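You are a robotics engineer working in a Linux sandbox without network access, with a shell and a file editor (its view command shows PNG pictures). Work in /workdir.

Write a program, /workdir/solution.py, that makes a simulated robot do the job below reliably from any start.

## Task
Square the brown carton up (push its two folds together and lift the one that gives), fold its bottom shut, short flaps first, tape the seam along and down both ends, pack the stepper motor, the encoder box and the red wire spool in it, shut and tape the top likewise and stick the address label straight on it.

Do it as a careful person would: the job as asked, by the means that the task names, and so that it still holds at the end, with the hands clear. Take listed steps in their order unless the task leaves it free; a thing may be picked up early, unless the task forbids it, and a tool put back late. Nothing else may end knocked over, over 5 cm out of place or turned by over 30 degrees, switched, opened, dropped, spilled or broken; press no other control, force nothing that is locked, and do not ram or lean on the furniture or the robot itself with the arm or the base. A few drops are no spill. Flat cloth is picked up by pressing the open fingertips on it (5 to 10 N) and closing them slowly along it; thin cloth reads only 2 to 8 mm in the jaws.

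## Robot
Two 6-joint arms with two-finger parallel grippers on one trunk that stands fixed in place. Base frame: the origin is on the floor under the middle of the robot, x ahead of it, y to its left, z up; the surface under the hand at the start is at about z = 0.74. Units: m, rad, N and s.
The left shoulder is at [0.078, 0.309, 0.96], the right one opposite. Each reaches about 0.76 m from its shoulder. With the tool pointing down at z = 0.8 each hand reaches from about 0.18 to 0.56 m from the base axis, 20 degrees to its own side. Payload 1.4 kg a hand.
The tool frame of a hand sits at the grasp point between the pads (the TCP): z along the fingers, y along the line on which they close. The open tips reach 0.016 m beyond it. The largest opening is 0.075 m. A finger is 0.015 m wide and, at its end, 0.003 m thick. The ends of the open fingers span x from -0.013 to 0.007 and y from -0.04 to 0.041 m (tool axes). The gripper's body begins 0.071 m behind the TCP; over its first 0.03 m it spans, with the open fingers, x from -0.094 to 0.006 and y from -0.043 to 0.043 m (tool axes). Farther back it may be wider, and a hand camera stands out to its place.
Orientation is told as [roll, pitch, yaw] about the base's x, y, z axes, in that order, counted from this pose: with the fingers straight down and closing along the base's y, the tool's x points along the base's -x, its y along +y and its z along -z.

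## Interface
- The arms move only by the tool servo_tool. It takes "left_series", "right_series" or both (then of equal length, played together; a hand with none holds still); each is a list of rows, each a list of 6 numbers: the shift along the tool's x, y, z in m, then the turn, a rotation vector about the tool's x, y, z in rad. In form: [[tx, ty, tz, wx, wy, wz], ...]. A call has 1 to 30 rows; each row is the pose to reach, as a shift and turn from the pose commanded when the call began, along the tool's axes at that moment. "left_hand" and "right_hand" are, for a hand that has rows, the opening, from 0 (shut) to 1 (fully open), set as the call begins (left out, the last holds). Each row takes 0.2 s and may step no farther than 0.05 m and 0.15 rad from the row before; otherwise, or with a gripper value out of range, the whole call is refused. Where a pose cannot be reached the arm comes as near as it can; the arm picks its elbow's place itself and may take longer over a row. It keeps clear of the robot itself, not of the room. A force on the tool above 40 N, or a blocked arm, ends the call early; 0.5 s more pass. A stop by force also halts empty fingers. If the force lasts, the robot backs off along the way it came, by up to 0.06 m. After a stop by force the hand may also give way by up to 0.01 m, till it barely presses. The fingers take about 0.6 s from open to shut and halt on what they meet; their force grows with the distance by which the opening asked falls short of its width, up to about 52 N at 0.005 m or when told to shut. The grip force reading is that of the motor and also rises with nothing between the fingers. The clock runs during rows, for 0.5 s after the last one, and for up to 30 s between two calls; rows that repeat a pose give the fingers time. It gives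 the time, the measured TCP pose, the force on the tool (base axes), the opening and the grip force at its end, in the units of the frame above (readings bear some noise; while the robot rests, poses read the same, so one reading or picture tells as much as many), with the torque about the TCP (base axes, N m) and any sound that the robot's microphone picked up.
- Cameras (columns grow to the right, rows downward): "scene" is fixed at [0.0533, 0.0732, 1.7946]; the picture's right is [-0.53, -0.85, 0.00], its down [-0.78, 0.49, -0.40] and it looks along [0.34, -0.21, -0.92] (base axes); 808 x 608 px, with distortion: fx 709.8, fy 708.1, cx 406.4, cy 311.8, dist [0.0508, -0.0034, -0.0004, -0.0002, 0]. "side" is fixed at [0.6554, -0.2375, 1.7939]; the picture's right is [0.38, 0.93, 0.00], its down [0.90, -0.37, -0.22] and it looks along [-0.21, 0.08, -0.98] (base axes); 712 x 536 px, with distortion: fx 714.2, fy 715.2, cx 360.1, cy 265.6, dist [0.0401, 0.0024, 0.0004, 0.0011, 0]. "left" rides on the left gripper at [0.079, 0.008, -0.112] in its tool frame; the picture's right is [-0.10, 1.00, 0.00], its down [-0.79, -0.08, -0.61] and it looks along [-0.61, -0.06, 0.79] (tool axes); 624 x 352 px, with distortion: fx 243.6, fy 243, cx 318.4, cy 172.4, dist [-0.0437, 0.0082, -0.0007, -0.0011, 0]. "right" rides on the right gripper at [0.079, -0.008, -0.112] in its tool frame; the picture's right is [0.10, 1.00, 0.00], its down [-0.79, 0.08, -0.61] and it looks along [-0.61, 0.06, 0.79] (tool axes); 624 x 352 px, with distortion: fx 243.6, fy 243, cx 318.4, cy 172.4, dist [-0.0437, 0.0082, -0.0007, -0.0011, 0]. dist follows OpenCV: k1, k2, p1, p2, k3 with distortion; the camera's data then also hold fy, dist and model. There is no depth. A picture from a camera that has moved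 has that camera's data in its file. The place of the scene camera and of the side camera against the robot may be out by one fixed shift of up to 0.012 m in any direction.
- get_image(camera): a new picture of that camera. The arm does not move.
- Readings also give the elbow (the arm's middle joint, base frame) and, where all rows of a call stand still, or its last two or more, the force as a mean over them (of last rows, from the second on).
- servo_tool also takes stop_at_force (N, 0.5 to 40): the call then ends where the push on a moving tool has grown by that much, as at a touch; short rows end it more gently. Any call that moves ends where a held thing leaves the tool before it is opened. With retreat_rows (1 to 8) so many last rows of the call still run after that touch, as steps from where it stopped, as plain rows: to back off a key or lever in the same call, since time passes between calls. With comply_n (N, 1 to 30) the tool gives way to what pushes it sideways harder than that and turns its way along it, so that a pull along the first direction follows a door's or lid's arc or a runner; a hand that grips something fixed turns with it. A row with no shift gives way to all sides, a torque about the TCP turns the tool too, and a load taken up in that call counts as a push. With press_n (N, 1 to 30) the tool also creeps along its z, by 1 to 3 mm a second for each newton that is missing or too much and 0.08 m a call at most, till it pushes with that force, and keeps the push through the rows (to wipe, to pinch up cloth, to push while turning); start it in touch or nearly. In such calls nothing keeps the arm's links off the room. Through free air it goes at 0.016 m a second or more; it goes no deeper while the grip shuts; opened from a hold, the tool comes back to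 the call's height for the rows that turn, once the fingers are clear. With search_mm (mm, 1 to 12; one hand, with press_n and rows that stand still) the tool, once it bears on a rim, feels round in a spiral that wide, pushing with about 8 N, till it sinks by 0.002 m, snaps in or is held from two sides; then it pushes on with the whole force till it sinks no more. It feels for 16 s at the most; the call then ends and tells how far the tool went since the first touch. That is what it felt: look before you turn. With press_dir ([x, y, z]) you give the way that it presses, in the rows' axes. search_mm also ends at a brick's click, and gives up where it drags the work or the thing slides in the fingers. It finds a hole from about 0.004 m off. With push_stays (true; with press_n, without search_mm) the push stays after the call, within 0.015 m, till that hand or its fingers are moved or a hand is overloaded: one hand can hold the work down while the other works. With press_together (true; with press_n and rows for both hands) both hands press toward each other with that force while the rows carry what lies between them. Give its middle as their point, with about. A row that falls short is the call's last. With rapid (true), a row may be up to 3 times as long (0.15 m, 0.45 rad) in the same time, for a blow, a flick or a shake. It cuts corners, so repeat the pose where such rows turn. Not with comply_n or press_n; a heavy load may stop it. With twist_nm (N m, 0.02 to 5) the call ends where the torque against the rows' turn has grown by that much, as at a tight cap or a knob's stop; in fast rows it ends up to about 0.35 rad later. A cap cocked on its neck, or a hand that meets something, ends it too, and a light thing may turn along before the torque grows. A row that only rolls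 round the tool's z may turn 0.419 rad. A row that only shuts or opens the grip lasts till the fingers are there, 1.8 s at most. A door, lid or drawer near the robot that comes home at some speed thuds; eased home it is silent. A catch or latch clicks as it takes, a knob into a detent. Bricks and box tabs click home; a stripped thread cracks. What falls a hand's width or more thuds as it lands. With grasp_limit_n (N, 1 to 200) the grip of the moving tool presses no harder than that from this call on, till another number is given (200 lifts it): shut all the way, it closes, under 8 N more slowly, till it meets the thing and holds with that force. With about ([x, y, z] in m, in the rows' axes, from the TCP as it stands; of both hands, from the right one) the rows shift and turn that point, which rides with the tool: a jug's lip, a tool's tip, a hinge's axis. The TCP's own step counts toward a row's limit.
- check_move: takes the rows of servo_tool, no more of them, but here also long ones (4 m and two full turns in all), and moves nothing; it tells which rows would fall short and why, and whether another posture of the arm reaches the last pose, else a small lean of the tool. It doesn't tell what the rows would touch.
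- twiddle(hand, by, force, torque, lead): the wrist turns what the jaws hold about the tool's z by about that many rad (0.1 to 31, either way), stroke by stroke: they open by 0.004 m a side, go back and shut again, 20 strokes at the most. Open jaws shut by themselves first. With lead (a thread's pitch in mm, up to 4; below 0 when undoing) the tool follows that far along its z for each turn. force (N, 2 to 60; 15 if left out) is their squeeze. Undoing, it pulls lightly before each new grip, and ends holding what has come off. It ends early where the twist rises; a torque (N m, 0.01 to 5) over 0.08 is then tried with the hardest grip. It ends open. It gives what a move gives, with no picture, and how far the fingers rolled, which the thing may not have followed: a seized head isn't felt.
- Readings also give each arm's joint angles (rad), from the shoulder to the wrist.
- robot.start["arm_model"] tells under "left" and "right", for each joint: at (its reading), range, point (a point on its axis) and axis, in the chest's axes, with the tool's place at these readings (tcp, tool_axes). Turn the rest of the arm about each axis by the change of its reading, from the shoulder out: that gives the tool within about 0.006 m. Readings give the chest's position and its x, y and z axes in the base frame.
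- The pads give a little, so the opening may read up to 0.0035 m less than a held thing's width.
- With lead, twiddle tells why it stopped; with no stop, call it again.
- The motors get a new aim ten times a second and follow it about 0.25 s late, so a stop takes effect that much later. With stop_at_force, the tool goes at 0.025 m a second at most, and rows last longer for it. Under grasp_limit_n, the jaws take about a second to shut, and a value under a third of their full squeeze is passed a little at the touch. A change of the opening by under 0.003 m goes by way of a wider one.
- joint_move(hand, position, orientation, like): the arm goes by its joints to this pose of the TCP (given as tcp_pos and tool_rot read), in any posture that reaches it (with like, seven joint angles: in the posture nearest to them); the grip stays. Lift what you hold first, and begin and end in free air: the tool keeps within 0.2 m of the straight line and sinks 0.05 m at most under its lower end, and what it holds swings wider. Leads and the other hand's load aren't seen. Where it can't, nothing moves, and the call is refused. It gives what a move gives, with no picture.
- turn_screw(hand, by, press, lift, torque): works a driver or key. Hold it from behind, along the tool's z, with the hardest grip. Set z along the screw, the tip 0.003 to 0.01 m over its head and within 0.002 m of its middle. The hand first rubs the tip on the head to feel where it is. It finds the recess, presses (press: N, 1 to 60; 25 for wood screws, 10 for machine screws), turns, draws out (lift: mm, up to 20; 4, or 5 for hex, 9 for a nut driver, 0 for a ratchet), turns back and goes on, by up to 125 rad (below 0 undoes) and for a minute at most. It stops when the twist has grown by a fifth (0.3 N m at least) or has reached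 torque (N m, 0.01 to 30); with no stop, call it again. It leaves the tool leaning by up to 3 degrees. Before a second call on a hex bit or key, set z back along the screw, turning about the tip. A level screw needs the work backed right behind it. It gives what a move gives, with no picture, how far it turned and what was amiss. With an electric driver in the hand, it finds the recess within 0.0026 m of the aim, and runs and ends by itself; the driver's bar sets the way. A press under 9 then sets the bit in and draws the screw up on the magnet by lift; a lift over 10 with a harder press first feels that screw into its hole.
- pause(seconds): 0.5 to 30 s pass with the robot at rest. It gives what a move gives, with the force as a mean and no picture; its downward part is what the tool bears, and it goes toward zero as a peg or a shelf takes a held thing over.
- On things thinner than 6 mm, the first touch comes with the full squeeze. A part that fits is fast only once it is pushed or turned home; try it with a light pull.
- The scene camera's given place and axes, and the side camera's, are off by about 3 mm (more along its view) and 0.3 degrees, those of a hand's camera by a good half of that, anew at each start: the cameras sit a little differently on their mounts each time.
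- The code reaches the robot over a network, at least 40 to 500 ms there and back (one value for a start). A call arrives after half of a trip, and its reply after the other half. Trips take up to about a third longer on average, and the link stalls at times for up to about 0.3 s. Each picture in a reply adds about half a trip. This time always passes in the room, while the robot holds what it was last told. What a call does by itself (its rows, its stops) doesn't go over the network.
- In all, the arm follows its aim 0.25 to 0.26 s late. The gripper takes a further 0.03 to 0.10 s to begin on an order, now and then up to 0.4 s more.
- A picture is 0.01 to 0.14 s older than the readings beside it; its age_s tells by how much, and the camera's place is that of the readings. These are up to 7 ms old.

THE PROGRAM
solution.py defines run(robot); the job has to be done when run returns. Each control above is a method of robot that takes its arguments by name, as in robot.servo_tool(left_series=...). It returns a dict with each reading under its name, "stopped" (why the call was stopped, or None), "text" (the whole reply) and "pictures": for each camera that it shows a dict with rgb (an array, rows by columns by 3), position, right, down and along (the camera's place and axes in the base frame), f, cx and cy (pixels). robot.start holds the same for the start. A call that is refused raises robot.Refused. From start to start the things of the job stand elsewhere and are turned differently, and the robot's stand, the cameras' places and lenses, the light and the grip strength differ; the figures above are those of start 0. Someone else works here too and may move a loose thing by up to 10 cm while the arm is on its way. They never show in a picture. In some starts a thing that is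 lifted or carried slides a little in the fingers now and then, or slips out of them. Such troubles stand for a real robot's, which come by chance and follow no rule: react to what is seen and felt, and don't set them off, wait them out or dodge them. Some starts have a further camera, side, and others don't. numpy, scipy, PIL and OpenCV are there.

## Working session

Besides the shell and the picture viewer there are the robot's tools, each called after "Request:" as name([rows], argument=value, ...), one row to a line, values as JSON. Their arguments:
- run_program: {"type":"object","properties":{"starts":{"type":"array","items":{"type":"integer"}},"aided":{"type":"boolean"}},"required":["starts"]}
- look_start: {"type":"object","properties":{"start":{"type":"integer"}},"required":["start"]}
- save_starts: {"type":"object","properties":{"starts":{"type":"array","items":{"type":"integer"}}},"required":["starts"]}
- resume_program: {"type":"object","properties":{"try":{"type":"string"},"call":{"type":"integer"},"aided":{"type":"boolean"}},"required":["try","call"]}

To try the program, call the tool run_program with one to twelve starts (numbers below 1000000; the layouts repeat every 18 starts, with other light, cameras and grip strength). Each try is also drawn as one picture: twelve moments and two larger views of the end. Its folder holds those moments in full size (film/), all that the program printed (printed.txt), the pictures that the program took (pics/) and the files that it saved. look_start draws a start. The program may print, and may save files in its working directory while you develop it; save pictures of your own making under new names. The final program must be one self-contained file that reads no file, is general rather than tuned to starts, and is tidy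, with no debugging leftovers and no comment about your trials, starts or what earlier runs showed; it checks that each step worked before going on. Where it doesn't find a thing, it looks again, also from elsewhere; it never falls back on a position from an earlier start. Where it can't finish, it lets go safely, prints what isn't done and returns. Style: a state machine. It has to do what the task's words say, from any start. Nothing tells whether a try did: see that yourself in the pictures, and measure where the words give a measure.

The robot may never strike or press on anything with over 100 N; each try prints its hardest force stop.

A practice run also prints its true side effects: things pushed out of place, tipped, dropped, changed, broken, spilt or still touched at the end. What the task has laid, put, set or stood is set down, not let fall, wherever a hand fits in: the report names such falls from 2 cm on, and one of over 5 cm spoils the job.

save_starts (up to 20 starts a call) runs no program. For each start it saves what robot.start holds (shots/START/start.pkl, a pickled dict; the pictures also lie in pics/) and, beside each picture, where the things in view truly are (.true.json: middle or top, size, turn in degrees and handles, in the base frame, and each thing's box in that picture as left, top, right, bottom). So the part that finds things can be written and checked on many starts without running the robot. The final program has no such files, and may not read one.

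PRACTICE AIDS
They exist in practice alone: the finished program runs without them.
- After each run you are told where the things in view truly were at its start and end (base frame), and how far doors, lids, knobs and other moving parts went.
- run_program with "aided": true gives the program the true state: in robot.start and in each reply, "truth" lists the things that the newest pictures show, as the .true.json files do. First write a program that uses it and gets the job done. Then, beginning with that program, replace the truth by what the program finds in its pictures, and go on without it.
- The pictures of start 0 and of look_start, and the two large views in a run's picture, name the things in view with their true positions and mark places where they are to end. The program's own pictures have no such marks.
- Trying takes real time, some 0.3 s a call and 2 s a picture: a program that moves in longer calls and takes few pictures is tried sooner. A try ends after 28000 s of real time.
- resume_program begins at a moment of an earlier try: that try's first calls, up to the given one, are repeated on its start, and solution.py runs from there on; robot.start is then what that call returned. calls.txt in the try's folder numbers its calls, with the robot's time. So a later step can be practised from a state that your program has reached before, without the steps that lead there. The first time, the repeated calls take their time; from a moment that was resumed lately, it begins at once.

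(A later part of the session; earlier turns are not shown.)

```bash
cd /workdir && sed -n 1,248p src/see.py
```

```text
CARD_COLOUR = 0.21, 0.29


@lru_cache(None)
def edges(*half):
    return V(*[np.roll([t, a, b], k) for k in range(3) for t in np.linspace(-1, 1, 2 + int(half[k] / 0.02)) for a in (-1, 1) for b in (-1, 1)]) * half


def solid(T, *half):
    """Points along the edges of a box."""
    return apply(T, edges(*half))


def solids(boxes):
    return [solid(inv(where), *half) for where, half in boxes]


def drum(T, radius, half):
    """Points on the rims of a cylinder that stands along z."""
    a = np.linspace(0, 2 * math.pi, 25)[1:]
    return apply(T, [(radius * math.cos(t), radius * math.sin(t), z) for t in a for z in (-half, half)])


def own_hand(opening):
    """Fingers and body of the hand in its tool frame."""
    blade = [(.008, .017, .004), (-.009, .017, .004), (-.046, -.027, .014), (-.096, -.047, .024), (-.096, -.06, .024), (.008, -.06, .024)]
    fingers = [np.array([(x, s * (opening / 2 + y), z) for x, z, thick in blade for y in (-.001, thick)]) for s in (-1, 1)]
    return fingers + [solid(frame([-.044, 0, -.069]), .052, .058, .014)]


def sample(image, uv):
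    uv = np.asarray(uv, np.float32)
    return cv2.remap(image, uv[..., 0], uv[..., 1], cv2.INTER_LINEAR, borderMode=cv2.BORDER_REPLICATE)


class View:
    """A picture without its distortion, and what the robot itself hides in it."""

    def __init__(self, camera, picture, angles=None):
        self.camera, self.angles = camera, angles
        self.K = np.array([[picture['f'], 0, picture['cx']], [0, picture.get('fy', picture['f']), picture['cy']], [0, 0, 1]])
        dist = np.array(picture.get('dist', np.zeros(5)), float)
        self.rgb = cv2.undistort(picture['rgb'], self.K, dist)
        self.hidden = (cv2.undistort(np.full(self.rgb.shape[:2], 255, np.uint8), self.K, dist) < 250).astype(np.float32)
        self.hidden[[0, -1]] = self.hidden[:, [0, -1]] = 1
        self.pose = self.told = frame(picture['position'], np.array([picture['right'], picture['down'], picture['along']]).T)
        log = np.log(cv2.GaussianBlur(self.rgb.astype(np.float32), (0, 0), 0.6) + 4)
        self.colour = np.dstack([log[..., 0] - log[..., 1], log[..., 1] - log[..., 2], log.mean(2)])
        self.balance(np.zeros(2))

    def balance(self, cast):
        """Redness, warmth and shade (against the table's), without the camera's colour cast."""
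        self.red = self.colour[..., 0] - cast[0]
        self.warm = self.red + self.colour[..., 1] - cast[1]
        table = (abs(self.warm - 0.13) < 0.05) & (self.hidden == 0)
        self.shade = (np.percentile(self.colour[..., 2][table], 70) if table.sum() > 2000 else 5.1) - self.colour[..., 2]

    def project(self, points):
        p = apply(inv(self.pose), points)
        return (p / np.maximum(p[..., 2:], 0.005)) @ self.K[:2].T, p[..., 2]

    def pull(self, points, normals):
        """By how many pixels along its normal each point's image moves for a metre of the point's own motion."""
        p = apply(inv(self.pose), points)
        g = normals * self.K.diagonal()[:2] / p[:, 2:]
        return np.c_[g, -(g * p[:, :2]).sum(1) / p[:, 2]] @ self.pose[:3, :3].T

    def hull(self, points):
        """The points of a convex part that make its outline, by number, and their pixels."""
        uv, depth = self.project(points)
        ahead = np.flatnonzero(depth > 0.015)
        if len(ahead) < 3:
            return ahead[:0], uv[:0]
        order = ahead[cv2.convexHull(uv[ahead].astype(np.float32), returnPoints=False)[:, 0]]
        return order, uv[order]

    def mask(self, parts):
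        mask = np.zeros(self.hidden.shape, np.uint8)
        for uv in (self.hull(part)[1] for part in parts):
            if len(uv):
                cv2.fillConvexPoly(mask, np.round(16 * uv).astype(np.int32), 1, shift=4)
        return mask

    def hide(self, parts, margin=3):
        self.hidden = np.maximum(self.hidden, cv2.dilate(self.mask(parts), np.ones((2 * margin + 1,) * 2)))

    def hide_balls(self, centres, radii):
        for (u, v), depth, radius in zip(*self.project(centres), radii):
            if depth > 2 * radius and abs(u) + abs(v) < 3000:
                cv2.circle(self.hidden, (int(u), int(v)), int(self.K[0, 0] * (radius + 0.018) / depth), 1, -1)

    def outline(self, parts, spacing=5):
        """Places on the outline of the parts: as blends (i, j, t) of their points, with pixels and outward normals."""
        mask, found, first = self.mask(parts).astype(np.float32), [], 0
        for part in parts:
            order, uv = self.hull(part)
            if len(uv) >= 3:
                side = np.roll(uv, -1, 0) - uv
                length = np.maximum(np.linalg.norm(side, axis=1), 1e-6)
                ends = np.cumsum(length)
                along = np.arange(spacing / 2, ends[-1], spacing)
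                k = np.searchsorted(ends, along)
                t = 1 - (ends[k] - along) / length[k]
                i, j = order[k], np.roll(order, -1)[k]
                depth = self.project(part)[1]
                blend = t * depth[i] / (t * depth[i] + (1 - t) * depth[j])
                found.append(np.c_[first + i, first + j, blend, uv[k] + t[:, None] * side[k], side[k, ::-1] * [1, -1] / length[k, None]])
            first += len(part)
        found = np.concatenate(found + [np.zeros((0, 7))])
        if len(found):
            beyond = (found[:, 3:5] + 2.5 * found[:, 5:])[None]
            found = found[(sample(mask, beyond)[0] < 0.3) & (sample(self.hidden, found[None, :, 3:5])[0] == 0)]
        return found

    def borders(self, places, likeness, reach):
        """How far outwards from each place the thing really ends, and how plainly (0 to 1)."""
        width = max(3, reach // 4)
        steps = np.arange(-reach - width, reach + width + 1)
        uv = places[:, None, 3:5] + steps[:, None] * places[:, None, 5:]
        like, hidden = sample(likeness, uv), sample(self.hidden, uv)
        slope = np.arange(-width, width + 1)
        kernel = (-np.sign(slope) * (width + 1 - abs(slope))).astype(np.float32)[None]
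        step = cv2.filter2D(like, -1, kernel / kernel.clip(0).sum())[:, width:-width]
        step *= cv2.blur(hidden, (2 * width + 1, 1))[:, width:-width] < 0.01
        offsets = steps[width:-width]
        best = (step * (1 - 0.4 * (offsets / reach) ** 2)).argmax(1).clip(1, 2 * reach - 1)
        before, peak, after = (step[np.arange(len(step)), best + k] for k in (-1, 0, 1))
        fine = np.clip(0.5 * (after - before) / np.maximum(2 * peak - before - after, 1e-3), -1, 1)
        return offsets[best] + fine, np.clip(2.5 * (peak - 0.2), 0, 1)


class Eyes:
    """The cameras, and what has been learnt of their errors: for each the flaws of its arm, then its own shift and turn."""
    CAMERAS = ('left', 'right', 'scene', 'side')
    ON_HAND = np.r_[np.radians([.8, 1.1, 1.1, 1.5, 1.8, 2, .6, .9, 1]), .005, .003, .005, rad(.6), [.002] * 3, [.0035] * 3]
    FIXED = np.r_[[1e-4] * FLAWS, [.008] * 3, [.005] * 3]
    SLACK = np.radians([.13, .22, .1, .2, .32, .25])
    EACH, ALL = FLAWS + 6, 4 * (FLAWS + 6)

    def __init__(self, bot):
        self.bot = bot
        self.fixed = [c for c in ('scene', 'side') if c in bot.robot.start['pictures']]
        self.errors = np.zeros(self.ALL)
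        self.doubt = np.diag(np.r_[self.ON_HAND, self.ON_HAND, self.FIXED, self.FIXED] ** 2)
        self.cast = {camera: np.zeros(2) for camera in self.CAMERAS}
        self.mount = {side: inv(bot.reading(side)) @ View(side, bot.robot.start['pictures'][side]).told for side in SIDES}

    def slot(self, camera):
        return self.EACH * self.CAMERAS.index(camera) + np.arange(self.EACH)

    def shoot(self, camera):
        bot = self.bot
        picture = bot.robot.get_image(camera=camera)['pictures'][camera]
        view = View(camera, picture, bot.read_angles(camera) if camera in SIDES else None)
        if camera in SIDES:
            view.hide([apply(bot.reading(camera), part) for part in own_hand(bot.opening(camera))])
        else:
            view.hide(solids(TRUNK[:1]))
        view.balance(self.cast[camera])
        view.pose = self.place(view, np.r_[self.errors[self.slot(camera)], np.zeros(6)])
        for side in SIDES:
            if side != camera:
                arm, q = bot.arm[side], bot.angles(side)
                shoulder, elbow = arm.joints(q)[:2]
                view.hide_balls(*Limb(arm, bot.opening(side)).body(q))
                view.hide_balls(np.linspace(shoulder - .08 * EZ, elbow, 9), [.045] * 9)
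        return view

    def place(self, view, errors):
        """Where the camera truly was, given its errors and then the play of the joints in that posture; also for a stack of such."""
        pose, shift, turn, slack = view.told, *np.split(errors[..., FLAWS:], [3, 6], -1)
        if view.angles is not None:
            arm = self.bot.arm[view.camera]
            pose = arm.pose(view.angles + errors[..., :FLAWS] @ arm.slips(view.angles).T + slack) @ inv(arm.pose(view.angles)) @ pose
        return pose @ frame(shift, Rotation.from_rotvec(turn).as_matrix())

    def fit(self, views, models, reaches=(24, 16, 10, 6, 4)):
        """The numbers of each model, near its guess, with which its outline lies on that in the views; and the cameras' errors."""
        ends = np.cumsum([0] + [len(model.guess) for model in models])
        n, m = ends[-1], ends[-1] + self.ALL
        prior = np.concatenate([model.guess for model in models] + [self.errors, np.zeros(6 * len(views))])
        weight = np.diag(np.concatenate([model.spread for model in models] + [np.ones(self.ALL), np.tile(self.SLACK, len(views))]) ** -2.0)
        weight[n:m, n:m] = np.linalg.inv(self.doubt)
        columns = [np.r_[n + self.slot(v.camera), m + 6 * k + np.arange(6)] for k, v in enumerate(views)]
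        likes = [[model.likeness(view).astype(np.float32) for view in views] for model in models]
        x = prior.copy()
        for reach in reaches:
            rows, nudges = [(np.zeros((0, len(x))), *np.zeros((3, 0)))], []
            for view, own in zip(views, columns):
                view.pose, *nudged = self.place(view, x[own] + 1e-5 * np.eye(len(own) + 1, len(own), -1))
                nudges.append((view.pose @ np.linalg.inv(nudged) - np.eye(4))[:, :3] / 1e-5)
            for k, model in enumerate(models):
                numbers = x[ends[k]:ends[k + 1]]
                parts = model.shape(numbers)
                points = np.concatenate(parts)
                motion = np.stack([np.concatenate(model.shape(numbers + d)) - points for d in 1e-4 * np.eye(len(numbers))], -1) / 1e-4
                for view, own, like, nudged in zip(views, columns, likes[k], nudges):
                    places = view.outline(parts)
                    if len(places):
                        i, j, t = places[:, 0].astype(int), places[:, 1].astype(int), places[:, 2:3]
                        p = (1 - t) * points[i] + t * points[j]
                        pull = view.pull(p, places[:, 5:])
                        J = np.zeros((len(p), len(x)))
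                        J[:, ends[k]:ends[k + 1]] = np.einsum('pi,pin->pn', pull, (1 - t[..., None]) * motion[i] + t[..., None] * motion[j])
                        J[:, own] = (pull[:, :, None] * np.c_[p, np.ones(len(p))][:, None]).reshape(-1, 12) @ nudged.reshape(-1, 12).T
                        rows.append((J, *view.borders(places, like, reach), np.full(len(p), k)))
            J, offset, plain, whose = (np.concatenate(column) for column in zip(*rows))
            change = np.zeros(len(x))
            for scale in np.geomspace(reach, max(0.7, reach / 6), 6):
                w = plain / (1 + ((J @ change - offset) / scale) ** 2) ** 2 / (2 + 0.2 * scale) ** 2
                information = (J.T * w) @ J + weight
                change = np.linalg.solve(information, (J.T * w) @ offset - weight @ (x - prior))
            x += change
        for view, own in zip(views, columns):
            view.pose = self.place(view, x[own])
        good = (np.abs(J @ change - offset) < 2) & (plain > 0.2)
        doubt = np.linalg.inv(information)
        return Fit(x[:n], min(good[whose == k].sum() / max(np.sum(whose == k), 20) for k in range(len(models))), np.sqrt(doubt.diagonal()[:n]),
                   x[n:m], doubt[n:m, n:m], {v.camera: x[own][-6:] for v, own in zip(views, columns)})

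    def learn(self, fit):
        """Keeps the errors; an arm that has just looked also keeps half of the play that its last view showed."""
        self.errors, self.doubt = fit.errors, fit.doubt
        for side in SIDES:
            self.bot.flaws[side] = self.errors[self.slot(side)][:FLAWS]
            self.bot.flaws[side][:6] += 0.5 * fit.slack.get(side, 0)

    def balance(self, views, card):
        """Each camera's colour cast, from points that lie on cardboard."""
        for camera in {view.camera for view in views}:
            own = [view for view in views if view.camera == camera]
            seen = np.concatenate([sample(v.colour, uv)[0][sample(v.hidden, uv)[0] == 0] for v in own for uv in [v.project(card)[0][None]]])
            if len(seen) > 10:
                self.cast[camera] = np.clip(np.median(seen, 0)[:2] - CARD_COLOUR, -0.12, 0.12)
            for view in own:
                view.balance(self.cast[camera])

    def vantage(self, side, target, Rs, distance):
        """Poses of the hand from which its camera sees the target in the free band above the fingers."""
        camera = self.mount[side]
        ahead = camera[:3, 3] + distance * camera[:3, :3] @ unit(V(0, np.interp(distance, (0.22, 0.3), (-0.37, -0.2)), 1))
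        return frame(target - Rs @ ahead, Rs)


Model = namedtuple('Model', 'shape likeness guess spread')
Fit = namedtuple('Fit', 'numbers share spread errors doubt slack')
```

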